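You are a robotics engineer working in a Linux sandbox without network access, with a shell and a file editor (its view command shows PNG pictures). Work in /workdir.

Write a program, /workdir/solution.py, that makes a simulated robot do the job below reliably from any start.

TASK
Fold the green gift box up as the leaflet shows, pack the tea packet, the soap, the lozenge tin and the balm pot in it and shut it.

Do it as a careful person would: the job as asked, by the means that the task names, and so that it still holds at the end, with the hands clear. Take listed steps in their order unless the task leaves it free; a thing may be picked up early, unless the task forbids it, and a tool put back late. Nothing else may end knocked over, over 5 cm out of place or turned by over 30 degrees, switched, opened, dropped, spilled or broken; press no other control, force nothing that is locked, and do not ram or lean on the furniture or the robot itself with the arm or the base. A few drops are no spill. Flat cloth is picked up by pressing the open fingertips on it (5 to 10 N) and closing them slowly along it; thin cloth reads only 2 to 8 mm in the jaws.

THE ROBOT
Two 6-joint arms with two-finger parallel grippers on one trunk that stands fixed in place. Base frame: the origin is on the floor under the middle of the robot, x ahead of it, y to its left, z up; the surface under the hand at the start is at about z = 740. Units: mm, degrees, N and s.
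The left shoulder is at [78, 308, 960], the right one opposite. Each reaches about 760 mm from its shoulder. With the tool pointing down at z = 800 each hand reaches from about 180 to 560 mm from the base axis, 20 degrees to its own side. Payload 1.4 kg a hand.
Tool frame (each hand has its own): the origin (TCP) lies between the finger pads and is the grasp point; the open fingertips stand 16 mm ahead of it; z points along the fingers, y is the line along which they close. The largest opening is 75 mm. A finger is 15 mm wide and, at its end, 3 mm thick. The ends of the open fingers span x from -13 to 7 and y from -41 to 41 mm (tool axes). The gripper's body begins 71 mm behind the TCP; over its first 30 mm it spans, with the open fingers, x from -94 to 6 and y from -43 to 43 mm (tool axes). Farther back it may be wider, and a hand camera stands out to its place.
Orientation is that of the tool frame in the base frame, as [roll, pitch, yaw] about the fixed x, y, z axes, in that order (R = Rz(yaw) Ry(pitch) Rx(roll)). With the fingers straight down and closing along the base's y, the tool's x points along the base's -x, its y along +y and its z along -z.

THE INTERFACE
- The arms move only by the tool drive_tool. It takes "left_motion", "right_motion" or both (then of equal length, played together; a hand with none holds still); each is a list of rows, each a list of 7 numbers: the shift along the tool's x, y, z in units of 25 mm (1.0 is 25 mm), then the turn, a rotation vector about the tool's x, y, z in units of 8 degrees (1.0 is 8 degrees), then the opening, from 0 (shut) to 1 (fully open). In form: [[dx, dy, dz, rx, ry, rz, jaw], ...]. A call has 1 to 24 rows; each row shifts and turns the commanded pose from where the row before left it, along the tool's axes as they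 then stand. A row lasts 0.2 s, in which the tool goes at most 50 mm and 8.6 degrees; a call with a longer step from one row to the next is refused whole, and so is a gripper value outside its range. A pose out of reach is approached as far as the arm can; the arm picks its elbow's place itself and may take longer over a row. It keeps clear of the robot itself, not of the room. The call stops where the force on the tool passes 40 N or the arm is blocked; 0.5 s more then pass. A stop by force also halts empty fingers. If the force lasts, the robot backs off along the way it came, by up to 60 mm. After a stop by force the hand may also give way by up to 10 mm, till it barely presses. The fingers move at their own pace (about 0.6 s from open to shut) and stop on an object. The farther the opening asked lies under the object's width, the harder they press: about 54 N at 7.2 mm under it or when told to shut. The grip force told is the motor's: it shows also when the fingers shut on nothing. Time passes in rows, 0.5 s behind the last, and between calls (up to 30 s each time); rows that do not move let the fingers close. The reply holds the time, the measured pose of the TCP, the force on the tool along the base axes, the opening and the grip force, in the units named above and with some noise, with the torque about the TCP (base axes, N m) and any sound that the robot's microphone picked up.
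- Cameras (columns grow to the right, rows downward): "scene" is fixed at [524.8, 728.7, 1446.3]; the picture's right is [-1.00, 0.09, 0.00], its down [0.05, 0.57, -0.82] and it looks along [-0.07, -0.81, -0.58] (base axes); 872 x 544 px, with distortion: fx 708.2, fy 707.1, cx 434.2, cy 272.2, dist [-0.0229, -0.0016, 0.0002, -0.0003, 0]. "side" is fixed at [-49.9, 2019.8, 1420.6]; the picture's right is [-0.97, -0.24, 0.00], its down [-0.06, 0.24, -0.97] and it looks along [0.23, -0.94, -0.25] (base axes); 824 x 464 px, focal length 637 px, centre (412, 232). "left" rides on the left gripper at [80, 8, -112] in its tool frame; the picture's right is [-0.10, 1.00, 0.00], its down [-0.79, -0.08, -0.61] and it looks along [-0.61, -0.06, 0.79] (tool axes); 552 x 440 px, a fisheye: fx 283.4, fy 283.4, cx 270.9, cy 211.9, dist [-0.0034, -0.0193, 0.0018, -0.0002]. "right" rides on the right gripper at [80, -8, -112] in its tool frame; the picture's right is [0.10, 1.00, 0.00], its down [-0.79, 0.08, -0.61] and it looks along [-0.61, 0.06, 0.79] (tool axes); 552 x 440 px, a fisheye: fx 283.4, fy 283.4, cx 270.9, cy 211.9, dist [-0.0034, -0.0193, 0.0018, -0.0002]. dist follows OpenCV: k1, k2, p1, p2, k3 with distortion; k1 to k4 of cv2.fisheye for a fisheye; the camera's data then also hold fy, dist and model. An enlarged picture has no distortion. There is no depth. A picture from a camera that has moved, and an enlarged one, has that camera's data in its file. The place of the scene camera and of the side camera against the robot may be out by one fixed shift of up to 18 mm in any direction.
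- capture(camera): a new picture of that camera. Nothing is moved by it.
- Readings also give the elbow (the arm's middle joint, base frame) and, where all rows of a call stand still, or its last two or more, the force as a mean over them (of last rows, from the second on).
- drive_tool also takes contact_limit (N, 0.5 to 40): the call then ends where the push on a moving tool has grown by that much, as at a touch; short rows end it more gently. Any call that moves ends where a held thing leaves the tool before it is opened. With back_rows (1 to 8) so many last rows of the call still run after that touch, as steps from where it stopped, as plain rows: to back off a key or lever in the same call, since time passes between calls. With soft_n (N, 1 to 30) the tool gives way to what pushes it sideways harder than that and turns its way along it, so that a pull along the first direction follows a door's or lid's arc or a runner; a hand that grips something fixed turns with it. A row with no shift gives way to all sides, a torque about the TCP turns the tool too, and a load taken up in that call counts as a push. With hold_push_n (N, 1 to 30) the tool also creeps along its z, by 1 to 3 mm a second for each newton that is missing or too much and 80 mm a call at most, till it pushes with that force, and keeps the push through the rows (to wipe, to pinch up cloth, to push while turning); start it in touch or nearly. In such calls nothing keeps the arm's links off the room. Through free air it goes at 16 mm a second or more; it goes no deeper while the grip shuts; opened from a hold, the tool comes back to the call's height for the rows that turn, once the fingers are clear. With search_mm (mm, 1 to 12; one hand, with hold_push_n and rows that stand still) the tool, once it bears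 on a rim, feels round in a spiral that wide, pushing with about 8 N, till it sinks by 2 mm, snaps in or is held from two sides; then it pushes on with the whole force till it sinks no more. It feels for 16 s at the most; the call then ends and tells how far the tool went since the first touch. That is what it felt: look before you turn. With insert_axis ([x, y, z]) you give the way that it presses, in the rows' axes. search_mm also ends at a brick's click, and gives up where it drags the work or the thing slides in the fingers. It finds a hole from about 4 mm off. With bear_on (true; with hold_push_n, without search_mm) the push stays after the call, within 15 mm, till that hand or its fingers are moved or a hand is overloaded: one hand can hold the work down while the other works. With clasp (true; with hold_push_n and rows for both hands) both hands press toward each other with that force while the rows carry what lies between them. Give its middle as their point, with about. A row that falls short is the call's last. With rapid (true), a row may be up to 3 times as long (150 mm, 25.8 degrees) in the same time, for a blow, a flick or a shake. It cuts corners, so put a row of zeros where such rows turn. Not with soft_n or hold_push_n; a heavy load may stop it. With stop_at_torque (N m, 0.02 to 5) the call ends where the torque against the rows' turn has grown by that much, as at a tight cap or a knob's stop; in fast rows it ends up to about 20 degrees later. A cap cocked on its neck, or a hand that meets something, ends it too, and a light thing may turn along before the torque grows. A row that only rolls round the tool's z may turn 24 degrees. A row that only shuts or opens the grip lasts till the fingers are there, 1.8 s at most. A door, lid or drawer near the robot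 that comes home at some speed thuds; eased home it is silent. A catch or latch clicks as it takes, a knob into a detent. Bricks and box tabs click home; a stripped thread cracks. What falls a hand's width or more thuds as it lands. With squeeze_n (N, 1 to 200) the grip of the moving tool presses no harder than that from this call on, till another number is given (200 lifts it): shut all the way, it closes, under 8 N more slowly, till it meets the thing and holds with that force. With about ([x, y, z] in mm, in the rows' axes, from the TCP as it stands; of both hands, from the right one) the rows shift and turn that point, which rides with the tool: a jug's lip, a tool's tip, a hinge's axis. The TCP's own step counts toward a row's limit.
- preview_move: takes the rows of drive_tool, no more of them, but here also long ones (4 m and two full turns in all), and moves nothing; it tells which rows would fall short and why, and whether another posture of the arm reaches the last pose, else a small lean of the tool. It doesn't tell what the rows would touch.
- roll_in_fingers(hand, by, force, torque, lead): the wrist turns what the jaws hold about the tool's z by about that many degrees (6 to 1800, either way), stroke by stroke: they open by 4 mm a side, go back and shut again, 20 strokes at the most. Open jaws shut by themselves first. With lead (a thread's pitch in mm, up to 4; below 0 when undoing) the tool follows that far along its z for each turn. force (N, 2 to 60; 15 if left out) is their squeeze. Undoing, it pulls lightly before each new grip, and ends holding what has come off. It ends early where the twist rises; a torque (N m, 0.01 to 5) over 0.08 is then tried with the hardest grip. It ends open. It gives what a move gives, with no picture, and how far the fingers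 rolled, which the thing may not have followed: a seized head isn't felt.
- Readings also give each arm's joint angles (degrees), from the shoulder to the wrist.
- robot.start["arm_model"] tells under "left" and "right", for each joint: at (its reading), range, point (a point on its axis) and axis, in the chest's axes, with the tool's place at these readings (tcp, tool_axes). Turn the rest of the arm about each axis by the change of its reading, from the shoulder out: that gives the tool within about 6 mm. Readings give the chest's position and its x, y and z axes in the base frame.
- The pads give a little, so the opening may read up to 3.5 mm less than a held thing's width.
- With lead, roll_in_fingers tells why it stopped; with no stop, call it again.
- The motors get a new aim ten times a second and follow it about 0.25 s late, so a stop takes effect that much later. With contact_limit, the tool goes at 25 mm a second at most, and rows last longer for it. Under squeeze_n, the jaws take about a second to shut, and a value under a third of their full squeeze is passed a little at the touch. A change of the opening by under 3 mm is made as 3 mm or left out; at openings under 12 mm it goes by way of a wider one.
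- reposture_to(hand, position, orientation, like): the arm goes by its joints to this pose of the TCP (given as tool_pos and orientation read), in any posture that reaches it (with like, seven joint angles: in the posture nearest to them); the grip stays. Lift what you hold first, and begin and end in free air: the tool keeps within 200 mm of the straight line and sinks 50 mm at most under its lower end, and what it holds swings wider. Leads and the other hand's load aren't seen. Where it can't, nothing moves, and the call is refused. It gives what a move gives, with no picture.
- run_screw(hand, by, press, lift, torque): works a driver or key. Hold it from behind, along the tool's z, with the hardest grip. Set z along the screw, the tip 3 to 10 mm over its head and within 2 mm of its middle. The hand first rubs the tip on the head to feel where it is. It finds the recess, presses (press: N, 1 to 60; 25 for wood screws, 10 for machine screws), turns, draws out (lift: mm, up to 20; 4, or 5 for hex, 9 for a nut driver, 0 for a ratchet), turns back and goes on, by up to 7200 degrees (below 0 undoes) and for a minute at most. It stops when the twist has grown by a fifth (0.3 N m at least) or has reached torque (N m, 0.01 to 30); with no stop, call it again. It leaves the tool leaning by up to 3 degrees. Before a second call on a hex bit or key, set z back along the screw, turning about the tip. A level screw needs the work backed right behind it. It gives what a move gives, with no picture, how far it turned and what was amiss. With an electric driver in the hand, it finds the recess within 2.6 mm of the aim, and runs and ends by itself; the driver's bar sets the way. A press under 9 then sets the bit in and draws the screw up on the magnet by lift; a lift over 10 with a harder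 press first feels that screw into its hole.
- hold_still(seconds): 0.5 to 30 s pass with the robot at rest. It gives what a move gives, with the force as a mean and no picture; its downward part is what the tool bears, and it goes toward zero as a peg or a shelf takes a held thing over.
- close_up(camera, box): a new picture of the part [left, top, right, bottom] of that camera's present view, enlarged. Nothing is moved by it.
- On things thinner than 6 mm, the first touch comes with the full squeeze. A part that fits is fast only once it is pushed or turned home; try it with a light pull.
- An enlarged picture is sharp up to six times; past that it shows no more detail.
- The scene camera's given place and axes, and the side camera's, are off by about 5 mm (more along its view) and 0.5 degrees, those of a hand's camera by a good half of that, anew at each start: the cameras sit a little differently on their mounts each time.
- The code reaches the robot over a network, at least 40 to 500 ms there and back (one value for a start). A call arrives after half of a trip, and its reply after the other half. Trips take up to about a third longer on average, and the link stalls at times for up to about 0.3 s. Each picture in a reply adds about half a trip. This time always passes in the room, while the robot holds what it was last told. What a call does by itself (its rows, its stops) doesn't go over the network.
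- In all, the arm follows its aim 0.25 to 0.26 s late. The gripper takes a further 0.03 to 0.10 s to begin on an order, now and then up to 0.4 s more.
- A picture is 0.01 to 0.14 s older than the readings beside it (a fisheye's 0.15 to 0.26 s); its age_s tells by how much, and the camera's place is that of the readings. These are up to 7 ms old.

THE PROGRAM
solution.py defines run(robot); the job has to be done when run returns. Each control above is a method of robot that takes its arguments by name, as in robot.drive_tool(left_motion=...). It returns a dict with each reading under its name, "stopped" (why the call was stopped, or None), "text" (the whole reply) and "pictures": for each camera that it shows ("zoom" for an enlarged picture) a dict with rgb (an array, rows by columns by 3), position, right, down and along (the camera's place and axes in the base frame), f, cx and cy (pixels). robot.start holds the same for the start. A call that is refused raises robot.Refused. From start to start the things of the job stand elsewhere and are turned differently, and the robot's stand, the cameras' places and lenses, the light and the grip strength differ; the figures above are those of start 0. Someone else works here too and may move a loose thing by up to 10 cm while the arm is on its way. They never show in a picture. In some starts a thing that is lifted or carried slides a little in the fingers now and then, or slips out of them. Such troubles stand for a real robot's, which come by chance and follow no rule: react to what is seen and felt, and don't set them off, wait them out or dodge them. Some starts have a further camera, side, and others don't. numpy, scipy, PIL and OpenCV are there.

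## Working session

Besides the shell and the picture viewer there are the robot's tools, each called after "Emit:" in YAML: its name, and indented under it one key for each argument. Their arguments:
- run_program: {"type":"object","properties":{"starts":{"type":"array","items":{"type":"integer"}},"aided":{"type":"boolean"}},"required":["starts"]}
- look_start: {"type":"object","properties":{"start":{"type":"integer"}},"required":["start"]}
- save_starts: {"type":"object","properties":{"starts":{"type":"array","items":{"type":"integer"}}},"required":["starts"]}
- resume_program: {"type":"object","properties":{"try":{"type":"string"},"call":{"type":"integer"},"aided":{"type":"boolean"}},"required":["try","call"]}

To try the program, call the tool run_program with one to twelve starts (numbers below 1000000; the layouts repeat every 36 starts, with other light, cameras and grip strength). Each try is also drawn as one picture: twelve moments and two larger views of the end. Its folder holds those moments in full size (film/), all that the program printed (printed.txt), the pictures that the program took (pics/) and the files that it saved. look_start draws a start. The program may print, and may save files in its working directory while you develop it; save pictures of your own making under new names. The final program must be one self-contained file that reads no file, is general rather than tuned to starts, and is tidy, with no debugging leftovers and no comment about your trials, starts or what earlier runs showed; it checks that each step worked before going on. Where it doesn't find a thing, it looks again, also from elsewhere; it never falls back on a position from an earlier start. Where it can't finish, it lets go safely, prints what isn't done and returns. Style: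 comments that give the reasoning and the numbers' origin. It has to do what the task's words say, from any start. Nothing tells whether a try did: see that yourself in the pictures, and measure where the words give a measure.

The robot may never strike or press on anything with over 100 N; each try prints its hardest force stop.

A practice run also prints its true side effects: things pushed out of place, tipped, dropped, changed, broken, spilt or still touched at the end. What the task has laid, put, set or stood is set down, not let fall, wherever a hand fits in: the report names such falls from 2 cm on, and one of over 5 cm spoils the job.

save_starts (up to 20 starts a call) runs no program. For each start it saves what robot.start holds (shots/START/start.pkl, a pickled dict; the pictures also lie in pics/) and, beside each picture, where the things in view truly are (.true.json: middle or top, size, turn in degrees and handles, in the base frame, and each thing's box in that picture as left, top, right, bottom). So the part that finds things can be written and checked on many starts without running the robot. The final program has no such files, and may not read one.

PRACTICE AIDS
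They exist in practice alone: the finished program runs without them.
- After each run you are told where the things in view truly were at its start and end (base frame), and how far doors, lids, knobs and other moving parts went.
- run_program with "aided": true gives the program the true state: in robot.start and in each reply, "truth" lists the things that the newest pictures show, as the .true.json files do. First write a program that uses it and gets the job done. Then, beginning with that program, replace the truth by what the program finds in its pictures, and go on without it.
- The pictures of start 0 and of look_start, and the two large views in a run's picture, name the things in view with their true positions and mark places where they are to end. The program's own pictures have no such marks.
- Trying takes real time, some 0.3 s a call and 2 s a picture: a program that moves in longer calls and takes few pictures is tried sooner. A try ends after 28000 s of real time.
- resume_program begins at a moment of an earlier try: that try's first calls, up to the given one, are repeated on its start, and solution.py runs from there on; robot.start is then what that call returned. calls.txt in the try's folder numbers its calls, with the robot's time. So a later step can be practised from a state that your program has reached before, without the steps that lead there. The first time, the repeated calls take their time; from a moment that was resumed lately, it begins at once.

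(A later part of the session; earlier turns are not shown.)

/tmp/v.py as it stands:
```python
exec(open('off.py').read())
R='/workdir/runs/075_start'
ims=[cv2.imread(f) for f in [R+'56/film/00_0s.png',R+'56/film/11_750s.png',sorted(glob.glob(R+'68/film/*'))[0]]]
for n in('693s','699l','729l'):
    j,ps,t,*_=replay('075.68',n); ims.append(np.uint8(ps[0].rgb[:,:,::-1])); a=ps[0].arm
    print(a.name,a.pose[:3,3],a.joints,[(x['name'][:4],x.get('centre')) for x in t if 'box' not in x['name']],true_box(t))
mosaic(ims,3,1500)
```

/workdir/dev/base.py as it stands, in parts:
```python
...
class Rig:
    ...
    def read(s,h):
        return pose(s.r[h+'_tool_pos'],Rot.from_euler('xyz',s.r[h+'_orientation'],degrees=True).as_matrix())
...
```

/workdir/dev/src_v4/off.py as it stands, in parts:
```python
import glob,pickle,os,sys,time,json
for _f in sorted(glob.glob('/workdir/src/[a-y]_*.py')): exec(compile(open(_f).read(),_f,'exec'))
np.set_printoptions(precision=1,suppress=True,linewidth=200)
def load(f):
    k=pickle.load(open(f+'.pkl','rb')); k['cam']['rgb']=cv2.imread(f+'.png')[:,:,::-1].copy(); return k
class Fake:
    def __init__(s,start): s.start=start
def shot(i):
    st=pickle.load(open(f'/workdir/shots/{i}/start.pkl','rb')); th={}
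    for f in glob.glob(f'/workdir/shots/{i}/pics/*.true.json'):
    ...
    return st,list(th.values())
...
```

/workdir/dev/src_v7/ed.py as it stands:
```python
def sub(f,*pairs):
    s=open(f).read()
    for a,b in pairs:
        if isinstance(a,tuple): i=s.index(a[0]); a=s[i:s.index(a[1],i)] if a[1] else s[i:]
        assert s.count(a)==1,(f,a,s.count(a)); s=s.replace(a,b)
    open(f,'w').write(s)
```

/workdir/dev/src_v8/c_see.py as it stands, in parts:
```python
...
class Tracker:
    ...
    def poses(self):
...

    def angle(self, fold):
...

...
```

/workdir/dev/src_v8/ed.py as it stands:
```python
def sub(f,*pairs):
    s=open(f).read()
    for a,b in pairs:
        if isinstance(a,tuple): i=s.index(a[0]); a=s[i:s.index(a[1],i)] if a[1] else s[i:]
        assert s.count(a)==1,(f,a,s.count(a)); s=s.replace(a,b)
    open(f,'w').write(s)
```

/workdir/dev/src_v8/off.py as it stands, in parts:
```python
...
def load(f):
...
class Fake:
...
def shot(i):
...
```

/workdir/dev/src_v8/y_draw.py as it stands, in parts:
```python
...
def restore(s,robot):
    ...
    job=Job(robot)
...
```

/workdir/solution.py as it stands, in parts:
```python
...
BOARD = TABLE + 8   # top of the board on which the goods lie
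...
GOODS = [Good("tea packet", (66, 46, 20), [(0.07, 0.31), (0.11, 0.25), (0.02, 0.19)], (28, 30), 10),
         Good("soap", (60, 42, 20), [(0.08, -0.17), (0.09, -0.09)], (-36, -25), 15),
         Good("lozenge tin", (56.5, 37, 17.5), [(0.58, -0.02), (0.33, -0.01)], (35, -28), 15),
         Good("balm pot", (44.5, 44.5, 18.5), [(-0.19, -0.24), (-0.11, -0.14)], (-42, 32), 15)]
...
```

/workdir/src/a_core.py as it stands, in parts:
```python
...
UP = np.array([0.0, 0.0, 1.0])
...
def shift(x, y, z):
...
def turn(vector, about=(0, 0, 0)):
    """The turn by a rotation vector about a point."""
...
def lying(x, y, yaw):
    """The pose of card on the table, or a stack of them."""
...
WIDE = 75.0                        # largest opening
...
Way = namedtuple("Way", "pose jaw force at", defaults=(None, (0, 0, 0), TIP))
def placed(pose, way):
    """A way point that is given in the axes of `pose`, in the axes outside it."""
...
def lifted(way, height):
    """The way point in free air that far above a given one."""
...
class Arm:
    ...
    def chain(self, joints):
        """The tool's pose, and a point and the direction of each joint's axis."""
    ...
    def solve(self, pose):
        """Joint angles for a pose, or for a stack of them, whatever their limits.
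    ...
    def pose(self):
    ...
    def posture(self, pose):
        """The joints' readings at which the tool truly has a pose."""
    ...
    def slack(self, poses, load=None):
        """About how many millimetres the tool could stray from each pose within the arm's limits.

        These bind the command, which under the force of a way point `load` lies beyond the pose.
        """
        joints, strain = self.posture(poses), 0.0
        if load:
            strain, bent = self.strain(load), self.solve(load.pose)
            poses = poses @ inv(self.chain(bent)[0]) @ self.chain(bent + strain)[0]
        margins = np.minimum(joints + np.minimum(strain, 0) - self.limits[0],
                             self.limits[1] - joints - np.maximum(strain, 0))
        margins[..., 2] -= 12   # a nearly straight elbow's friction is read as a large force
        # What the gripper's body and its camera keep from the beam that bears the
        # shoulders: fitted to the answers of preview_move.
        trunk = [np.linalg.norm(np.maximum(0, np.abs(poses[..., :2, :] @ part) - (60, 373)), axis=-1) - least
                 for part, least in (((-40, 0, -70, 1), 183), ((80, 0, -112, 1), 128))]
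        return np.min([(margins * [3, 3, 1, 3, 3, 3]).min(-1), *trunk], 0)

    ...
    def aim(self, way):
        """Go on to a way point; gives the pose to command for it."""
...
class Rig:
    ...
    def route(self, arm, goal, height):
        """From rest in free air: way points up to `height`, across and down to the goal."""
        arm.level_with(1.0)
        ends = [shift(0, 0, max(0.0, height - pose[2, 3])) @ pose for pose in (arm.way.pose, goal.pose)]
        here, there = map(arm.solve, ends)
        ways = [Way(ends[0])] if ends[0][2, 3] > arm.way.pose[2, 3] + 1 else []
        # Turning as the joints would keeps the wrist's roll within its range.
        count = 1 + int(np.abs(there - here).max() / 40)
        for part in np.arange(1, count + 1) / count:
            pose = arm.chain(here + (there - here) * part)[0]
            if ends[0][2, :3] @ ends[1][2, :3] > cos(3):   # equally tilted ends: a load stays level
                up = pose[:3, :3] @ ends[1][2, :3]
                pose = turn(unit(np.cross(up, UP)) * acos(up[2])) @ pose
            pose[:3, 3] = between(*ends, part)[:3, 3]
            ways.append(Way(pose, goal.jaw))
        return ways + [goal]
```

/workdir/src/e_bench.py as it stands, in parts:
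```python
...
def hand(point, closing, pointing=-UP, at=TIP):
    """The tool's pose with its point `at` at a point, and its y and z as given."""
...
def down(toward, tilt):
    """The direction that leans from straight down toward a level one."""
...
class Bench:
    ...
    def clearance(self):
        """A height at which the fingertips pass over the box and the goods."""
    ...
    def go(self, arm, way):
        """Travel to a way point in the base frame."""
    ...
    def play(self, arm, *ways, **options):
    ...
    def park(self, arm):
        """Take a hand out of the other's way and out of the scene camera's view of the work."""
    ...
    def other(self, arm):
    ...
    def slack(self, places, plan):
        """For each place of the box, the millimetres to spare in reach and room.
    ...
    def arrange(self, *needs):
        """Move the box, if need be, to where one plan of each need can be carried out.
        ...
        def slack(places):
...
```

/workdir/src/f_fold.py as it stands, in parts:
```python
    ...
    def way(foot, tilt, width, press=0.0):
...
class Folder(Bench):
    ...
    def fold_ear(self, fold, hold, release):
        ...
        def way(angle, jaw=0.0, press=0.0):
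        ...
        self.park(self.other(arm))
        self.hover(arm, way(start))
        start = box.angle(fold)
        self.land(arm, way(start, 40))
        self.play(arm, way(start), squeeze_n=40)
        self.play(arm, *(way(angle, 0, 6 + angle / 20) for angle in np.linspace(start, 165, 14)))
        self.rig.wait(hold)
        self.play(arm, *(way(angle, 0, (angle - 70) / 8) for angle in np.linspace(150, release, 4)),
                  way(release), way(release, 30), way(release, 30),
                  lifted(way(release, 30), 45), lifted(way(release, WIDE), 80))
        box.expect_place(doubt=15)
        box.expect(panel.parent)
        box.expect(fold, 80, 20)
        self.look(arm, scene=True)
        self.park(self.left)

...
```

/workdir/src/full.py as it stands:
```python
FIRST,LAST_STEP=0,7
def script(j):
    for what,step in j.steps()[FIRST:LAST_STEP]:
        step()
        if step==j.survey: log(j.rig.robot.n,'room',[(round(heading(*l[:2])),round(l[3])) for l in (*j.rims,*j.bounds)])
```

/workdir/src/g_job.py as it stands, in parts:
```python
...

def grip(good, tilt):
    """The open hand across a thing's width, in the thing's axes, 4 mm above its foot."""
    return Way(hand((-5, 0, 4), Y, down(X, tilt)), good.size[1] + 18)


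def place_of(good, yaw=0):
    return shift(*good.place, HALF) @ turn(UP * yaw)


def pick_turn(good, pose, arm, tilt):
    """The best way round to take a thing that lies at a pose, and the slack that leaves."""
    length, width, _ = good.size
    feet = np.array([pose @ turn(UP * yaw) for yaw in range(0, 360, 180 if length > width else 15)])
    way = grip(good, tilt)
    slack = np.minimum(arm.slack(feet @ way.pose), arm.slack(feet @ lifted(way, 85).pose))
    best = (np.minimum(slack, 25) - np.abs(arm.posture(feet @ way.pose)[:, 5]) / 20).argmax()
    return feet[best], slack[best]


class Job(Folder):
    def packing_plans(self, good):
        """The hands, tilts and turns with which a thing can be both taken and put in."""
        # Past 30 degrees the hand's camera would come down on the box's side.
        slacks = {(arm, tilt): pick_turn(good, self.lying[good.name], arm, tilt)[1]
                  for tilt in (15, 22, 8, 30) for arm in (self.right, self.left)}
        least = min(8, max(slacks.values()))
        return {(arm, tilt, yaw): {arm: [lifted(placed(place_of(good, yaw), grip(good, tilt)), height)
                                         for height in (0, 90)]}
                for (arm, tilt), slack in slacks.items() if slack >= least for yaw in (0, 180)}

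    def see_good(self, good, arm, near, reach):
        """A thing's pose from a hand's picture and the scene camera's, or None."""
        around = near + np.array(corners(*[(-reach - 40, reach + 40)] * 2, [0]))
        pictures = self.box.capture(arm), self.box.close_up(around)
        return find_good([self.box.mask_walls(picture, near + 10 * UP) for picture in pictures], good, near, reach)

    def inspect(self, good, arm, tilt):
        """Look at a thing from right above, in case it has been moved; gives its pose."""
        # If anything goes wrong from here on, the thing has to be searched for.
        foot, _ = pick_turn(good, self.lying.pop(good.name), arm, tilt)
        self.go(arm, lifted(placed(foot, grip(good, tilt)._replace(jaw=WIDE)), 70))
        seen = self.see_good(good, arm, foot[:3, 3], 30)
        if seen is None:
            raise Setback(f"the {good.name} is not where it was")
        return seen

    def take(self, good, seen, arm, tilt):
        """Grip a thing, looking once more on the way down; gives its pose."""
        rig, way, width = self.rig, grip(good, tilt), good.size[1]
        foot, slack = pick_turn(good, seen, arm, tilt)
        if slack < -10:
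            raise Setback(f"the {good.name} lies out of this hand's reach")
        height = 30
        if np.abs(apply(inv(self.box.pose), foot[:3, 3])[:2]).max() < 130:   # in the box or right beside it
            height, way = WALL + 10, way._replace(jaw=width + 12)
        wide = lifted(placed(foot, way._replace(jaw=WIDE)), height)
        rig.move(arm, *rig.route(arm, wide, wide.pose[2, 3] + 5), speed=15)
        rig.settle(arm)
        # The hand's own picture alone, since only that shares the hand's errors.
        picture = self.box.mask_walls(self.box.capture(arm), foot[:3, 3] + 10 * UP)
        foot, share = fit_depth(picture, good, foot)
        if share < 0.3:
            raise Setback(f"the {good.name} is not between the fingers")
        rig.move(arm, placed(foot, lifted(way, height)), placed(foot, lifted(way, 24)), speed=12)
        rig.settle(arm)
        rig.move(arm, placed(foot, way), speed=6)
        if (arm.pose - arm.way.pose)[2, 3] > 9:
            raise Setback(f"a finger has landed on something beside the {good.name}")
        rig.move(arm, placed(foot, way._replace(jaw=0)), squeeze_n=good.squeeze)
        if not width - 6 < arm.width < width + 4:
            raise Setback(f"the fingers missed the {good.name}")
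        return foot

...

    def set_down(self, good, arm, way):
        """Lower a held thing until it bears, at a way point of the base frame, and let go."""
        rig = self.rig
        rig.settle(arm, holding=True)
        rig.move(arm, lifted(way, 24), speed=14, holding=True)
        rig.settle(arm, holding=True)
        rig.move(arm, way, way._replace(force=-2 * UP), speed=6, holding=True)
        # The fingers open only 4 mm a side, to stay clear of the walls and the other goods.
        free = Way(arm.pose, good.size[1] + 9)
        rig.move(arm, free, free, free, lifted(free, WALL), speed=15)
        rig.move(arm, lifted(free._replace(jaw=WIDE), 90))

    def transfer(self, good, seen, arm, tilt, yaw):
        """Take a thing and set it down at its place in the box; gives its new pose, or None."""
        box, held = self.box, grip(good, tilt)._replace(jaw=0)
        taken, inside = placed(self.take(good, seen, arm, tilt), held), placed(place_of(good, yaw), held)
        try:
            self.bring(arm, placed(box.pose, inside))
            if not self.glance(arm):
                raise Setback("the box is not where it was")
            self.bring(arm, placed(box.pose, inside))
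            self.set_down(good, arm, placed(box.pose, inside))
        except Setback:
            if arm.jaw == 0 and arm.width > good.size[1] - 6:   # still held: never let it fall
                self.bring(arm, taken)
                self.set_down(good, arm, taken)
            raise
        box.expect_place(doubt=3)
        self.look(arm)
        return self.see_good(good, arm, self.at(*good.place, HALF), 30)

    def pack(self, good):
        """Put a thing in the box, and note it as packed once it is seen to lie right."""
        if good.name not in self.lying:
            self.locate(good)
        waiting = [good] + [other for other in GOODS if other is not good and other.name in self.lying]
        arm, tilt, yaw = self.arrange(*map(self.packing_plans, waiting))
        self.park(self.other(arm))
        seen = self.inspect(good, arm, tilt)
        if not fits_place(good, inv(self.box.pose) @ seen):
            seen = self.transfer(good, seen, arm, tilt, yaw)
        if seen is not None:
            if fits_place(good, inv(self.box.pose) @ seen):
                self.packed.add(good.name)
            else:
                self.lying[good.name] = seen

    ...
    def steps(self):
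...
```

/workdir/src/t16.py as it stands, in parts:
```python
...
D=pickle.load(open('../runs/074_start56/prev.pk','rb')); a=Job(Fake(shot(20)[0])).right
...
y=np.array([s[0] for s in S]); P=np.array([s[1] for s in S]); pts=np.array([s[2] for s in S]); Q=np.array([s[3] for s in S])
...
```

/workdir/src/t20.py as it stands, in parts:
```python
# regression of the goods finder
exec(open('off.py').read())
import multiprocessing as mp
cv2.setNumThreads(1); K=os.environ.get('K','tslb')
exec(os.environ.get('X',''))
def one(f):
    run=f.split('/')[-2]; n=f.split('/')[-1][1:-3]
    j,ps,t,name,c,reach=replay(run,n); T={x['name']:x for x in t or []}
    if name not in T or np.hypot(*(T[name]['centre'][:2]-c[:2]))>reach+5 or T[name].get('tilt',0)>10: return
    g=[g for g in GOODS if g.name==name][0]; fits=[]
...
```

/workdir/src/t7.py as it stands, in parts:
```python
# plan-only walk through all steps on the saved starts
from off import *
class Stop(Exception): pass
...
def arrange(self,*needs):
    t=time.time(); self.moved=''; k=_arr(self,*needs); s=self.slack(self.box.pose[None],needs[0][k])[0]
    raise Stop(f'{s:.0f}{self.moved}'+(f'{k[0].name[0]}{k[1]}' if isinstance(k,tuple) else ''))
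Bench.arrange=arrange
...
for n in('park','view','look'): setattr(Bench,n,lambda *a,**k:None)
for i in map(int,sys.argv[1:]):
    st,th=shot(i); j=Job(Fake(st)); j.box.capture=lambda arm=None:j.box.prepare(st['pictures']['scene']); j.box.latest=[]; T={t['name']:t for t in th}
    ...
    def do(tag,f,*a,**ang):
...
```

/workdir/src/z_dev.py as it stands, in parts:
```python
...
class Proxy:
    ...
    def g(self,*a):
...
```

View /tmp/a.png

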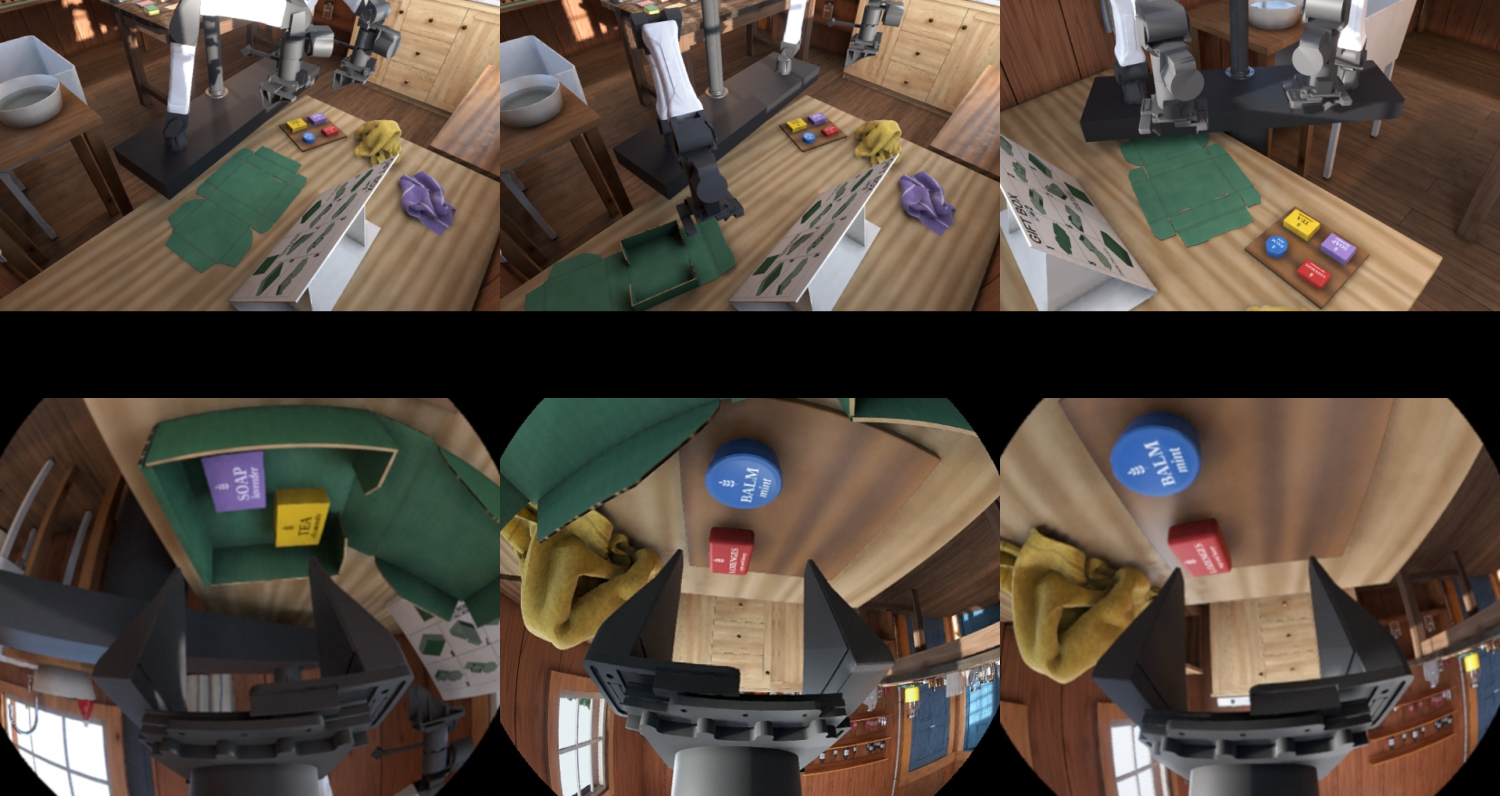

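```bash
cd /workdir/src && python3 - <<'E'
s=open('t7.py').read()
a=s.index('for i in map(int'); b=s.index('    def do(')
s=s[:a]+'''exec(os.environ.get('X',''))
for i in sys.argv[1:]:
    d='/workdir/runs/'+i.replace('.','_start'); f=min(glob.glob(d+'/ck_*.pk'),key=lambda f:int(f.split('_')[-1][:-3])); j=restore(pickle.load(open(f,'rb')),Fake(None)); j.board=None; out=[]; t0=time.time()
    exec(os.environ.get('Y',''))
'''+s[b:]
open('t21.py','w').write(s.replace('from off import *',"exec(open('off.py').read())"))
E
sed -i 's/(60, 373)/(60, 600)/' a_core.py; python3 t21.py 075.56 075.68; ls ../dev | head -60 | tr '\n' ' '; grep -ln preview_move *.py ../dev/*.py; cat e7.py | head -20; cat t16.py | head -30
```

```text
075.56 [(0, -112), (90, 803), (177, 466), (-90, 36)] rs:-12>(338,-211,166) f:5 ear:8>(338,-211,171) ear:28>(278,-283,181) ear:-16>(326,-283,176) ear:29>(314,-283,171) inn:3>(338,-163,166) top:-2 fro:2>(350,-115,166) roll:17>(338,-115,166) lw:14>(314,-295,171) rw:-24>(362,-295,176) f:-2 tuc:8>(230,-427,201) tip:15>(350,-271,176) t:24>(350,-91,176)r8 s:23l15 l:24l8 b:24r15 4s
075.68 [(-49, -122), (41, 460), (122, 515), (-139, 362)] ear:23>(293,-114,100) ear:7>(269,-66,170) ear:4>(317,-18,215) inn:14>(317,-138,145) top:25>(341,-162,115) roll:10>(341,-78,160) tab:26>(281,-90,165) lw:19>(317,-18,215) tip:15>(353,-18,220) t:20l15 s:20l30 l:20l30 b:20r30 shut:26>(341,-54,195) 2s
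a2.py a3.py a4.py base.py cam.py e1.py e2.py e3.py e4.py e5.py e6.py fing.py geo.py lg lib.py mk model.py mos.py r1.py src_v1 src_v2 src_v3 src_v4 src_v5 src_v6 src_v7 src_v8 top.py x.py a_core.py
e7.py
def script(j):
    a=j.right; j.park(j.left); rng=np.random.default_rng(0); out=[]
    j.go(a,leaning(a,np.array([430.,-250,850])))
    while len(out)<1500:
        q=rng.uniform([-90,-30,40,-60,50,-115],[75,70,165,81,130,115]); P,pts,_=a.chain(q); tip=apply(P,TIP)
        if not(745<tip[2]<900 and tip[0]>120 and P[2,2]<-cos(62)): continue
        if min(pts[3][0],pts[4][0])>235 and a.slack(P)>25: continue
        if ((q<a.limits[0]+1)|(q>a.limits[1])).any() or a.slack(P)<-45 or pts[3][0]<40: continue
        mid=shift(70,0,0)@P; rows=[]; cur=a.reading
        for p in (mid,P):
            s=inv(cur)@p; cur=p; rows.append(np.r_[s[:3,3]/25,turn_of(s)/8,1].tolist())
        try: r=j.rig.robot.robot.preview_move(right_motion=rows)['text']
        except Exception as e: r='EXC'+str(e)
        out.append((q,r))
    pickle.dump(out,open('prev.pk','wb'))
from off import *
from scipy.optimize import minimize
D=pickle.load(open('../runs/074_start56/prev.pk','rb')); a=Job(Fake(shot(20)[0])).right
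S=[]
for q,t in D:
    if 'every row' in t: y=0
    elif "robot's body" in t: y=float(re.search(r'short by ([\d.]+)',t)[1])+.1
    else: continue
    P,pts,_=a.chain(q); S.append((y,P,pts,q))
y=np.array([s[0] for s in S]); P=np.array([s[1] for s in S]); pts=np.array([s[2] for s in S]); Q=np.array([s[3] for s in S])
old=np.min([np.linalg.norm(np.maximum(0, np.abs(P[..., :2, :] @ part) - (60, 373)), axis=-1) - least for part, least in (((-40, 0, -70, 1), 183), ((80, 0, -112, 1), 128))],0)
print(len(y),(y>0).sum(),'missed',((y>0)&(old>0)).sum(),'false',((y==0)&(old<0)).sum(), a.cross,a.links)
J=Job(Fake(shot(20)[0]))
R=[(J.left,[66,60,64,34,121,58])]+[(a,q) for q in([10,-17,150,43,89,68],[40,-10,136,54,88,-4],[43,24,135,0,110,99],[44,28,138,-19,111,98],[47,32,116,17,104,81],[47,34,115,8,102,81],[48,26,128,11,111,105],[55,-8,136,51,88,0],[10,-17,144,42,86,-12],[44,-7,137,39,82,-5],[-4,-20,153,44,88,72])]
RP=np.array([m.chain(np.array(q)+.5*np.sign(q))[0] for m,q in R])
print('slack at stops',[int(m.slack(p)) for (m,q),p in zip(R,RP)]); print((RP[:,:3]@(-40,0,-70,1)).astype(int).tolist())
def dist(v,P):
    def d(p,r):
        c=P[:,:3]@np.r_[p,1]; return np.linalg.norm(np.maximum(0,np.abs(c)-v[:3]),axis=1)-r
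    return np.array([d(v[3:6],v[6]),d(v[7:10],v[10])])
def loss(v):
    d=dist(v,P).min(0); return np.minimum(np.logaddexp(0,np.where(y>0,d,-d)/3),4).sum()+np.square((v[7:10]-(80,-8,-112))/15).sum()+np.square((v[3:6]-(-40,0,-70))/20).sum()
best=None
for k in range(12):
    v0=np.r_[100,373,820,-40,0,-70,130,80,0,-112,80]+np.random.randn(11)*20
    r=minimize(loss,v0,method='Powell'); r=minimize(loss,r.x,method='Nelder-Mead',options=dict(maxfev=4000))
    if best is None or r.fun<best.fun: best=r
v=best.x; d=dist(v,P).min(0); print(best.fun,v,'missed',np.sort(d[(y>0)&(d>0)]),'false',np.sort(d[(y==0)&(d<0)])); print(dist(v,RP))
for k in np.flatnonzero((y>0)&(d>10)|(y==0)&(d<-10)): print(int(y[k]),int(d[k]),Q[k].astype(int),(P[k,:3]@(-40,0,-70,1)).astype(int),(P[k,:3]@(80,0,-112,1)).astype(int),(P[k,:3]@(0,0,16,1)).astype(int))
```

```bash
cd /workdir/src && head -10 t16.py > /tmp/v.py && cat >> /tmp/v.py <<'E'
from scipy.optimize import minimize
B=P[:,:3]@(-40,0,-70,1); C=P[:,:3]@(80,0,-112,1)
for lo in range(-700,100,80):
    k=(B[:,1]>lo)&(B[:,1]<lo+80)&(C[:,0]>200)
    print(lo,k.sum(),'hit max',np.sort(B[k&(y>0),0])[-4:],'free min',np.sort(B[k&(y==0),0])[:4])
k=(B[:,0]>243)&(B[:,1]>-380); print('cam',np.sort(C[k&(y>0),0])[-5:],np.sort(C[k&(y==0),0])[:8])
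for q in([-43,26,128,8,63,-1],[-41,26,127,11,66,-4]):
    p=a.chain(np.array(q,float))[0]; print(p[:3]@(-40,0,-70,1),p[:3]@(80,0,-112,1))
k=C[:,0]<200
print([(*np.int32(c).tolist(),int(v>0)) for c,v,b in zip(C[k],y[k],B[k]) if b[0]>235][:70])
E
PYTHONPATH=. python3 /tmp/v.py; python3 t16.py | sed -n 4,5p | cut -c1-700
```

```text
98.75474653614941 [ 162.7  420.   846.7  -32.2    2.   -57.4   72.3   82.2   -4.5 -113.3   18.9] missed [ 0.   0.4  1.   1.8  1.8  2.1  3.4  3.6  3.9  4.6  5.1  6.6  6.6  6.9  7.3  8.3  8.8  9.4 11.2 28.8 56.3] false [-33.5 -23.5 -10.   -8.4  -8.1  -6.1  -5.7  -5.2  -4.8  -4.4  -3.6  -2.6  -2.4  -1.9  -1.1  -1.1  -0.6  -0.   -0. ]
[[ 84.5  13.2  30.7  86.9 101.7  94.9 111.6  74.3  15.9  48.4  25.8   3.3]Traceback (most recent call last):
  File "/tmp/v.py", line 1, in <module>
    from off import *
  File "/workdir/src/off.py", line 2, in <module>
    for _f in sorted(glob.glob('/workdir/src/[a-y]_*.py')): exec(compile(open(_f).read(),_f,'exec'))
                                                            ~~~~^^^^^^^^^^^^^^^^^^^^^^^^^^^^^^^^^^^^
  File "/workdir/src/a_core.py", line 7, in <module>
    import cv2
ModuleNotFoundError: No module named 'cv2'
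```

```bash
cd /workdir/src && cp /tmp/v.py t22.py && python3 t22.py | cut -c1-1800
```

```text
-700 29 hit max [] free min [ 97.   99.3 115.2 140.8]
-620 43 hit max [] free min [115.3 126.6 132.8 132.9]
-540 52 hit max [160.6 175.6 177.9 209.3] free min [129.1 133.8 140.1 151.3]
-460 102 hit max [203.2 209.4 228.8 229.3] free min [197.3 198.1 200.6 201.7]
-380 95 hit max [238.4 239.5 248.6 248.8] free min [200.3 207.5 215.1 215.8]
-300 101 hit max [218.7 221.8 222.3 235. ] free min [198.6 210.5 217.4 221.2]
-220 70 hit max [223.5 228.1 229.  255.1] free min [216.  228.8 229.8 231.5]
-140 53 hit max [225.4 226.1 232.4 233.5] free min [205.7 206.2 221.7 234.8]
-60 39 hit max [210.  232.5 239.6] free min [199.4 202.6 214.1 222. ]
20 20 hit max [207.9 217.3 231.9] free min [207.3 222.8 230.1 231.9]
cam [181.1 198.5 213.9 221.8 283.2] [133.7 144.3 144.8 145.1 145.3 146.2 147.2 147.4]
[ 340.4 -501.7  850.1] [ 234.5 -431.5  847.7]
[ 343.2 -494.5  849.3] [ 232.8 -431.3  849.9]
[(167, -459, 935, 0), (145, 35, 940, 0), (183, -251, 980, 0), (174, -420, 945, 0), (125, -436, 834, 1), (199, -157, 938, 0), (174, -369, 950, 0), (189, -117, 908, 0), (188, -477, 972, 0), (134, -682, 925, 0), (186, -350, 909, 0), (186, -390, 992, 0), (177, -110, 912, 0), (155, -420, 991, 0), (188, -137, 895, 0), (180, -104, 923, 0), (159, -464, 864, 0), (173, 75, 946, 0), (192, -26, 861, 0), (184, -455, 898, 0), (156, -292, 980, 0), (198, 61, 859, 0), (172, -346, 878, 0), (154, -194, 912, 0), (177, -196, 881, 0), (186, -432, 874, 0), (192, -247, 926, 0), (199, -201, 812, 0), (151, 46, 964, 0), (180, -397, 814, 1), (189, -182, 844, 0), (181, -442, 894, 0), (170, -94, 866, 0), (162, 30, 969, 0), (114, -594, 964, 0), (161, -256, 978, 1), (155, -117, 809, 1), (152, -440, 882, 0), (121, -431, 918, 0), (175,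 -6, 854, 1), (177, -55, 870, 0), (193, -679, 874, 0), (198, -222, 967, 0), (199, -521, 850, 0), (144, 143, 968, 0), (181, -151, 969, 0), (144, -44, 951, 0), (188, -447, 899, 0), (170, -330, 948, 0), (195, -103, 895, 0), (181, -421, 933, 0), (194, -78, 837, 0), (156, -444, 888, 0), (139, -623, 908, 0), (164, -160, 860, 1), (175, -6, 936, 0), (166, -214, 924, 0), (167, -386, 945, 0), (152, -658, 968, 0), (190, -363, 898, 0), (178, -416, 928, 0), (175, -157, 922, 0), (198, -201, 970, 0), (196, -98, 871, 0), (181, -427, 916, 0), (148, -594, 808, 0), (197, 77, 982, 0), (144, -197, 899, 0), (185, -807, 831, 0), (191, -404, 988, 0)]
```

```bash
cd /workdir/src && head -10 t16.py > t22.py && cat >> t22.py <<'E'
from scipy.optimize import minimize
def dist(v,P):
    def d(p,r):
        c=P[:,:3]@np.r_[p,1]; return np.linalg.norm(np.maximum(0,np.abs(c)-(100,v[0],v[1])),axis=1)-r
    return np.array([d((80,0,-112),v[2]),d(v[3:6],v[6]),d(v[3:6]*[1,-1,1],v[6]),d((-44,0,v[7]),v[8])])
def loss(v):
    d=dist(v,P).min(0); return np.minimum(np.logaddexp(0,np.where(y>0,d,-d)/2),5).sum()+np.square((v[1:3]-(815,85))/8).sum()
best=None
for k in range(14):
    v0=np.r_[420,815,85,-40,45,-60,95,-150,90]+np.random.randn(9)*12
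    r=minimize(loss,v0,method='Powell'); r=minimize(loss,r.x,method='Nelder-Mead',options=dict(maxfev=3000))
    if best is None or r.fun<best.fun: best=r
v=best.x; D=dist(v,P); d=D.min(0); print(len(y),(y>0).sum(),best.fun,v,'missed',np.sort(d[(y>0)&(d>0)]),'false',np.sort(d[(y==0)&(d<0)]),np.bincount(D.argmin(0)[y>0]))
E
python3 t22.py | cut -c1-900
```

```text
1172 144 102.66210131550778 [384.5 812.   83.1 -11.2  35.2   2.   81.6 -68.6 135.4] missed [ 0.1  0.5  0.5  1.2  1.4  1.4  2.3  2.8  3.7  3.9  4.5  4.8  7.9 11.6 11.9 14.2 30.8] false [-32.  -19.8 -17.1 -11.2  -9.2  -7.2  -7.1  -4.4  -4.   -3.3  -3.3  -3.   -1.9  -1.7  -1.4  -1.   -0.6  -0.5] [20 46 29 49]
```

```bash
cd /workdir/src && python3 - <<'E'
from ed import sub
sub('a_core.py',(('        # What the gripper\'s body and its camera keep','        return np.min([(margins'),'''        # What the gripper's body and its camera keep from the front edge of the beam
        # that bears the shoulders: fitted to the answers of preview_move.
        body = poses[..., 0, :] @ (-40, 0, -70, 1) - 235
        camera = np.linalg.norm(np.maximum(0, poses[..., 0:3:2, :] @ CAMERA - (100, 815)), axis=-1) - 85
'''),('.min(-1), *trunk], 0)','.min(-1), body, camera], 0)'))
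E
grep -n "^TIP\|^WIDE\|^TABLE\|^WORK" a_core.py; sed -i 's/^\(WIDE = .*\)/\1\nCAMERA = np.array([80.0, 0, -112, 1])   # the place of a hand'"'"'s camera (tool axes)/' a_core.py;  python3 t21.py 075.56 075.68 075.72 075.73 075.75 075.76 075.78 075.79;  Y="print({(a.name,t):int(pick_turn(g,j.lying[g.name],a,t)[1]) for g in GOODS[2:3] for a in j.rig.arms for t in(22,30,36)})" python3 t21.py 075.68 | head -1
```

```text
12:TABLE = 740.0   # height of the table top, from the task
130:TIP = np.array([3.0, 0.0, 16.0])   # foremost point of the rounded fingertips
131:WIDE = 75.0                        # largest opening
132:WORK = np.array([400.0, -200.0, TABLE])   # any point amid the work: pivot of corrections
075.56 [(0, -112), (90, 803), (177, 466), (-90, 36)] rs:-4>(338,-211,166) f:5 ear:9>(338,-199,171) ear:28>(278,-283,181) ear:-8>(326,-283,176) ear:29>(314,-283,171) inn:2>(338,-211,171) top:-0 fro:-2 lw:17>(326,-319,166) rw:-16>(362,-295,176) f:5>(362,-211,176) tip:15>(350,-271,176) t:34>(338,-127,176)r8 s:34r22 l:25l8 b:34r15 4s
075.68 [(-49, -122), (41, 460), (122, 515), (-139, 362)] ear:25>(329,-138,130) ear:6>(269,-66,175) ear:12>(317,-18,215) inn:17>(317,-138,145) fro:25>(353,-114,130) roll:14>(341,-78,160) tab:26>(281,-90,165) lw:19>(317,-18,215) tip:15>(353,-18,220) t:20l15 s:20l30 l:20l30 b:20r30 shut:26>(341,-54,195) 2s
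075.72 [(-5, -287), (85, 821), (161, 740), (-95, -4)] rs:19>(417,-286,190) roll:25>(393,-214,180) t:23>(369,-142,175)r15 s:23l30 l:23l22 b:23r30 2s
075.73 [(2, -243), (92, 825), (178, 687), (-88, -3)] rs:26>(451,-237,197) ear:26>(415,-237,192) roll:25>(403,-201,182) t:32>(379,-177,172)r15 s:39r30 l:26l30 b:41r22 4s
075.75 [(2, -324), (92, 864), (174, 738), (-88, -21)] rs:7>(470,-280,158) ear:24>(446,-304,198) ear:25>(446,-244,163) roll:20>(434,-172,183) rw:15>(590,-136,138) tip:26>(542,-148,163) t:11>(410,-100,183)r22 s:11l22 l:11l8 b:11r30 2s
075.76 [(0, -263), (90, 848), (175, 670), (-90, -17)] ear:26>(410,-252,178) roll:26>(398,-204,183) t:37>(398,-180,168)r15 s:44r30 l:26l30 b:45r22 shut:25>(386,-156,178) 3s
075.78 [(3, -284), (93, 839), (170, 774), (-87, -15)] rs:19>(459,-230,171) ear:26>(411,-230,186) roll:25>(399,-206,181) rw:26>(555,-146,146) tip:26>(543,-158,161) t:26>(411,-98,181)r15 s:26l30 l:26l15 b:26r22 4s
075.79 [(7, -265), (97, 808), (-160, 603), (-83, -18)] rs:21>(456,-265,208) ear:26>(408,-253,198) roll:27>(408,-193,183) rw:27>(576,-205,133) tip:26>(552,-217,153) t:19>(372,-73,183)l15 s:19l15 l:19l15 b:19l30 4s
{('left', 22): -89, ('left', 30): -75, ('left', 36): -65, ('right', 22): -114, ('right', 30): -78, ('right', 36): -51}
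```

```bash
cd /workdir/src && cat > t22.py <<'E'
from off import *
j=restore(pickle.load(open('../runs/075_start68/ck_693.pk','rb')),Fake(None)); g=GOODS[2]; P=j.lying[g.name]; print(j.left.limits,j.left.points[0])
for a in j.rig.arms:
  for yaw in(0,90,180,270):
    o=[]
    for t in(-40,-25,0,15,30,40,50):
        w=placed(P@turn(UP*yaw),grip(g,t)); o.append((t,int(a.slack(w.pose)),int(a.slack(lifted(w,30).pose)),int(a.slack(lifted(w,85).pose))))
    print(a.name,yaw,int(a.posture(w.pose)[5]),[x for x in o if x[1]>-60])
for i in range(36):
    try: st,th=shot(i)
    except Exception: continue
    j=Job(Fake(st)); T={t['name']:t for t in th}
    s=[int(max(pick_turn(g,shift(*T[g.name]['centre'][:2],BOARD)@turn(UP*T[g.name]['yaw']),a,t)[1] for a in j.rig.arms for t in(8,15,22,30))) for g in GOODS if g.name in T]
    if min(s,default=99)<35: print(i,s,end='; ')
E
python3 t22.py | cut -c1-900
```

```text
[[-148.  -88.   24.  -88.    2. -118.]
 [ 173.  118.  175.   81.  178.  118.]] [ 60.  300.  919.1]
left 0 67 [(40, -49, -52, -61), (50, -37, -39, -46)]
left 90 165 []
left 180 -137 [(-40, -38, -38, -41), (-25, -49, -51, -58)]
left 270 -20 [(30, -5, -11, -31), (40, 24, 22, 17), (50, 40, 40, 37)]
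right 0 -7 [(40, -16, -23, -31), (50, 21, 21, 17)]
right 90 -118 []
right 180 174 []
right 270 90 []
0 [40, 51, 13, 26]; 3 [51, 49, 7, 50]; 5 [49, 52, 13, 37]; 8 [49, 58, 24, 39]; 10 [59, 59, 29, 54]; 16 [55, 59, 26, 47]; 18 [51, 51, 11, 39]; 19 [46, 43, -14, 34]; 20 [17, 29, 44, 56]; 22 [39, 46, -2, 29]; 23 [51, 58, 30, 40]; 24 [49, 56, 20, 40]; 26 [54, 59, 34, 43]; 28 [33, 47, 5, 17]; 30 [47, 55, 19, 35]; 32 [35, 20, -62, 29]; 34 [52, 58, 33, 40]; 
```

```bash
cd /workdir/src && grep -E "^ *69[3-8]\b" ../runs/075_start68/calls.txt | cut -c1-200; cat > t22.py <<'E'
from off import *
j=restore(pickle.load(open('../runs/075_start68/ck_693.pk','rb')),Fake(None)); g=GOODS[2]; a=j.right
foot,_=pick_turn(g,j.lying[g.name],a,30); goal=lifted(placed(foot,grip(g,30)),70); print(a.pose[:3,3],j.clearance(),[round(j.box.angle(f)) for f in('back','lid','tuck')])
for w in a.steps(j.rig.route(a,goal,j.clearance()),45,8): p=a.aim(w); print(w.pose[:3,3],p[:3,3],p[:3]@CAMERA)
E
python3 t22.py
```

```text
693 1043.3 s close_up
694 1049.2 s drive_tool
695 1050.0 s drive_tool
696 1055.4 s drive_tool
697 1057.8 s drive_tool
698 1057.9 s capture
[ 294.2 -433.6  954.6] 918.8805540581268 [31, -1, 53]
[ 308.6 -406.8  954.1] [ 306.9 -406.7  953.5] [ 223.5 -371.5 1057.3]
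[ 324.6 -382.1  952.3] [ 322.1 -382.9  951.5] [ 227.7 -349.  1045.8]
[ 340.5 -357.4  950.4] [ 337.7 -358.6  949.6] [ 233.1 -327.3 1033.4]
[ 356.5 -332.7  948.6] [ 353.5 -334.   947.6] [ 239.8 -306.6 1020.3]
[ 372.5 -308.   946.7] [ 369.3 -309.5  945.7] [ 247.6 -288.  1006.3]
[ 388.5 -283.3  944.9] [ 385.2 -284.9  943.8] [ 257.1 -270.1  991.8]
[ 404.5 -258.6  943. ] [ 401.3 -260.4  941.6] [ 268.4 -252.7  976.7]
[ 420.4 -233.9  941.2] [ 417.1 -236.2  935.8] [ 281.4 -236.9  959. ]
[ 436.4 -209.2  939.3] [ 433.3 -211.5  933.8] [ 296.2 -220.6  943.2]
[ 452.4 -184.5  937.4] [ 449.5 -186.8  931.8] [ 313.  -204.2  927.3]
[ 468.4 -159.8  935.6] [ 465.7 -162.1  929.8] [ 331.7 -187.7  911.6]
[ 484.4 -135.1  933.7] [ 481.9 -137.3  927.8] [ 352.2 -170.9  896.2]
[ 500.3 -110.4  931.9] [ 500.5 -110.   929.9] [ 377.4 -150.9  883.7]
[516.3 -85.7 930. ] [516.5 -85.1 927.9] [ 401.3 -132.   869. ]
[532.3 -61.  928.2] [532.4 -60.4 926. ] [ 426.6 -112.5  855. ]
[548.3 -36.2 926.3] [548.3 -35.6 924.1] [453.3 -92.2 842.1]
[564.3 -11.5 924.4] [564.1 -11.  922.2] [480.5 -69.2 829.6]
[580.2  13.2 922.6] [579.8  13.6 920.4] [508.7 -45.2 818.3]
[596.2  37.9 920.7] [595.5  38.2 918.7] [537.6 -20.2 808.3]
[612.2  62.6 918.9] [612.5  63.6 910. ] [565.6   5.  794.7]
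[612.2  62.6 911.5] [610.4  62.1 910.7] [552.9  -3.3 804.2]
[612.2  62.6 904.1] [610.   61.7 903.3] [541.1 -11.1 809. ]
[612.2  62.6 896.6] [609.9  61.6 896.9] [531.3 -17.6 816.2]
[612.2  62.6 889.2] [611.1  62.3 893.4] [524.8 -21.9 827. ]
[612.2  62.6 881.8] [610.7  62.  886.3] [517.9 -26.5 836.3]
[612.2  62.6 874.4] [609.7  61.4 874.3] [512.  -30.3 842.6]
[612.2  62.6 867. ] [608.7  60.9 864.5] [508.6 -32.6 851.3]
[612.2  62.6 859.6] [608.1  60.6 857.4] [507.5 -33.3 862.4]
[612.2  62.6 852.2] [607.2  60.2 850.4] [508.3 -32.8 873.4]
[612.2  62.6 844.8] [586.7  47.4 833.9] [492.1 -43.  876.6]
[612.2  62.6 837.4] [561.   31.3 821.7] [472.2 -55.5 881.1]
```

```bash
cd /workdir/src && python3 - <<'E'
from ed import sub
sub('a_core.py',('here, there = map(arm.solve, ends)','here, there = np.clip(arm.solve(np.array(ends)), *arm.limits)'))
sub('f_fold.py',('''                  way(release), way(release, 30), way(release, 30),
                  lifted(way(release, 30), 45), lifted(way(release, WIDE), 80))
''','''                  way(release), way(release, 30), way(release, 30), lifted(way(release, 30), 55))
        self.play(arm, lifted(way(50, WIDE), 80))   # from here the ear is not seen edge on
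'''))
sub('g_job.py',(('def grip(good','def place_of'),'''# A way to pack a thing: the hand and its tilt, which of the thing's
# axes the fingers close along, and the thing's turn in the box.
Grip = namedtuple("Grip", "arm tilt axis yaw")


def grip_way(good, grip):
    """The open hand about a thing, in the thing's axes, 4 mm above its foot."""
    closing = np.eye(3)[grip.axis]
    ahead = np.cross(closing, UP)
    return Way(hand(4 * UP - 5 * ahead, closing, down(ahead, grip.tilt)), good.size[grip.axis] + 18)


'''),('def pick_turn(good, pose, arm, tilt):','def pick_turn(good, pose, grip):'),
('''    way = grip(good, tilt)
    slack = np.minimum(arm.slack(feet @ way.pose), arm.slack(feet @ lifted(way, 85).pose))
''','''    arm, way = grip.arm, grip_way(good, grip)
    slack = np.minimum(arm.slack(feet @ way.pose), arm.slack(feet @ lifted(way, 40).pose))
'''),
(('        """The hands, tilts and turns','    def see_good'),'''        """The grips with which a thing can be taken, and what putting it in then needs."""
        # Past 30 degrees the hand's camera would come down on the box's side.
        grips = [Grip(arm, tilt, axis, yaw) for axis in (1, 0) if good.size[axis] + 18 <= WIDE
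                 for tilt in (15, 22, 8, 30) for arm in (self.right, self.left) for yaw in (0, 180)]
        # Held by its ends a thing leaves the fingers little room in the box: a last resort.
        slacks = [min(pick_turn(good, self.lying[good.name], grip)[1], 8 if grip.axis else -8) for grip in grips]
        return {grip: {grip.arm: [lifted(placed(place_of(good, grip.yaw), grip_way(good, grip)), height)
                                  for height in (0, 90)]}
                for grip, slack in zip(grips, slacks) if slack == max(slacks)}

'''),('def inspect(self, good, arm, tilt)','def inspect(self, good, grip)'),
('''self.lying.pop(good.name), arm, tilt)
        self.go(arm, lifted(placed(foot, grip(good, tilt)._replace(jaw=WIDE)), 70))
        seen = self.see_good(good, arm, foot''','''self.lying.pop(good.name), grip)
        self.go(grip.arm, lifted(placed(foot, grip_way(good, grip)._replace(jaw=WIDE)), 70))
        seen = self.see_good(good, grip.arm, foot'''),
('def take(self, good, seen, arm, tilt)','def take(self, good, seen, grip)'),
('''        rig, way, width = self.rig, grip(good, tilt), good.size[1]
        foot, slack = pick_turn(good, seen, arm, tilt)
        if slack < -10:''','''        rig, arm, way, width = self.rig, grip.arm, grip_way(good, grip), good.size[grip.axis]
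        foot, slack = pick_turn(good, seen, grip)
        if slack < -22:   # the margin that is kept for the elbow'''),
('def set_down(self, good, arm, way):','def set_down(self, arm, way, width):'),('Way(arm.pose, good.size[1] + 9)','Way(arm.pose, width + 9)'),
('def transfer(self, good, seen, arm, tilt, yaw)','def transfer(self, good, seen, grip)'),
(('        box, held = self.box, grip(good','        try:\n            self.bring'),'''        box, arm, width = self.box, grip.arm, good.size[grip.axis]
        held = grip_way(good, grip)._replace(jaw=0)
        taken, inside = placed(self.take(good, seen, grip), held), placed(place_of(good, grip.yaw), held)
'''),('self.set_down(good, arm, placed(box.pose, inside))','self.set_down(arm, placed(box.pose, inside), width)'),
('arm.width > good.size[1] - 6:','arm.width > width - 6:'),('self.set_down(good, arm, taken)','self.set_down(arm, taken, width)'),
('''        arm, tilt, yaw = self.arrange(*map(self.packing_plans, waiting))
        self.park(self.other(arm))
        seen = self.inspect(good, arm, tilt)''','''        grip = self.arrange(*map(self.packing_plans, waiting))
        self.park(self.other(grip.arm))
        seen = self.inspect(good, grip)'''),('self.transfer(good, seen, arm, tilt, yaw)','self.transfer(good, seen, grip)'),('def place_of(good, yaw=0)','def place_of(good, yaw)'))
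E
sed -i "s/{k\[0\].name\[0\]}{k\[1\]}/{k[0].name[0]}{k[1]}.{k[2]}/" t21.py; python3 t21.py 075.68 075.75 075.56; ./mk full.py
```

```text
075.68 [(-49, -122), (41, 460), (122, 515), (-139, 362)] ear:25>(329,-138,130) ear:6>(269,-66,175) ear:12>(317,-18,215) inn:17>(317,-138,145) fro:25>(353,-114,130) roll:14>(341,-78,160) tab:26>(281,-90,165) lw:19>(317,-18,215) tip:15>(353,-18,220) t:20l15.1 s:20l30.1 l:20l30.0 b:20r30.1 shut:26>(341,-54,195) 2s
075.75 [(2, -324), (92, 864), (174, 738), (-88, -21)] rs:7>(470,-280,158) ear:24>(446,-304,198) ear:25>(446,-244,163) roll:20>(434,-172,183) rw:15>(590,-136,138) tip:26>(542,-148,163) t:11>(410,-100,183)r15.1 s:11l22.1 l:11l8.1 b:11r30.1 3s
075.56 [(0, -112), (90, 803), (177, 466), (-90, 36)] rs:-4>(338,-211,166) f:5 ear:9>(338,-199,171) ear:28>(278,-283,181) ear:-8>(326,-283,176) ear:29>(314,-283,171) inn:2>(338,-211,171) top:-0 fro:-2 lw:17>(326,-319,166) rw:-16>(362,-295,176) f:5>(362,-211,176) tip:15>(350,-271,176) t:15r8.1 s:15r22.1 l:10r22.1 b:15r15.1 shut:18>(350,-199,176) 3s
```

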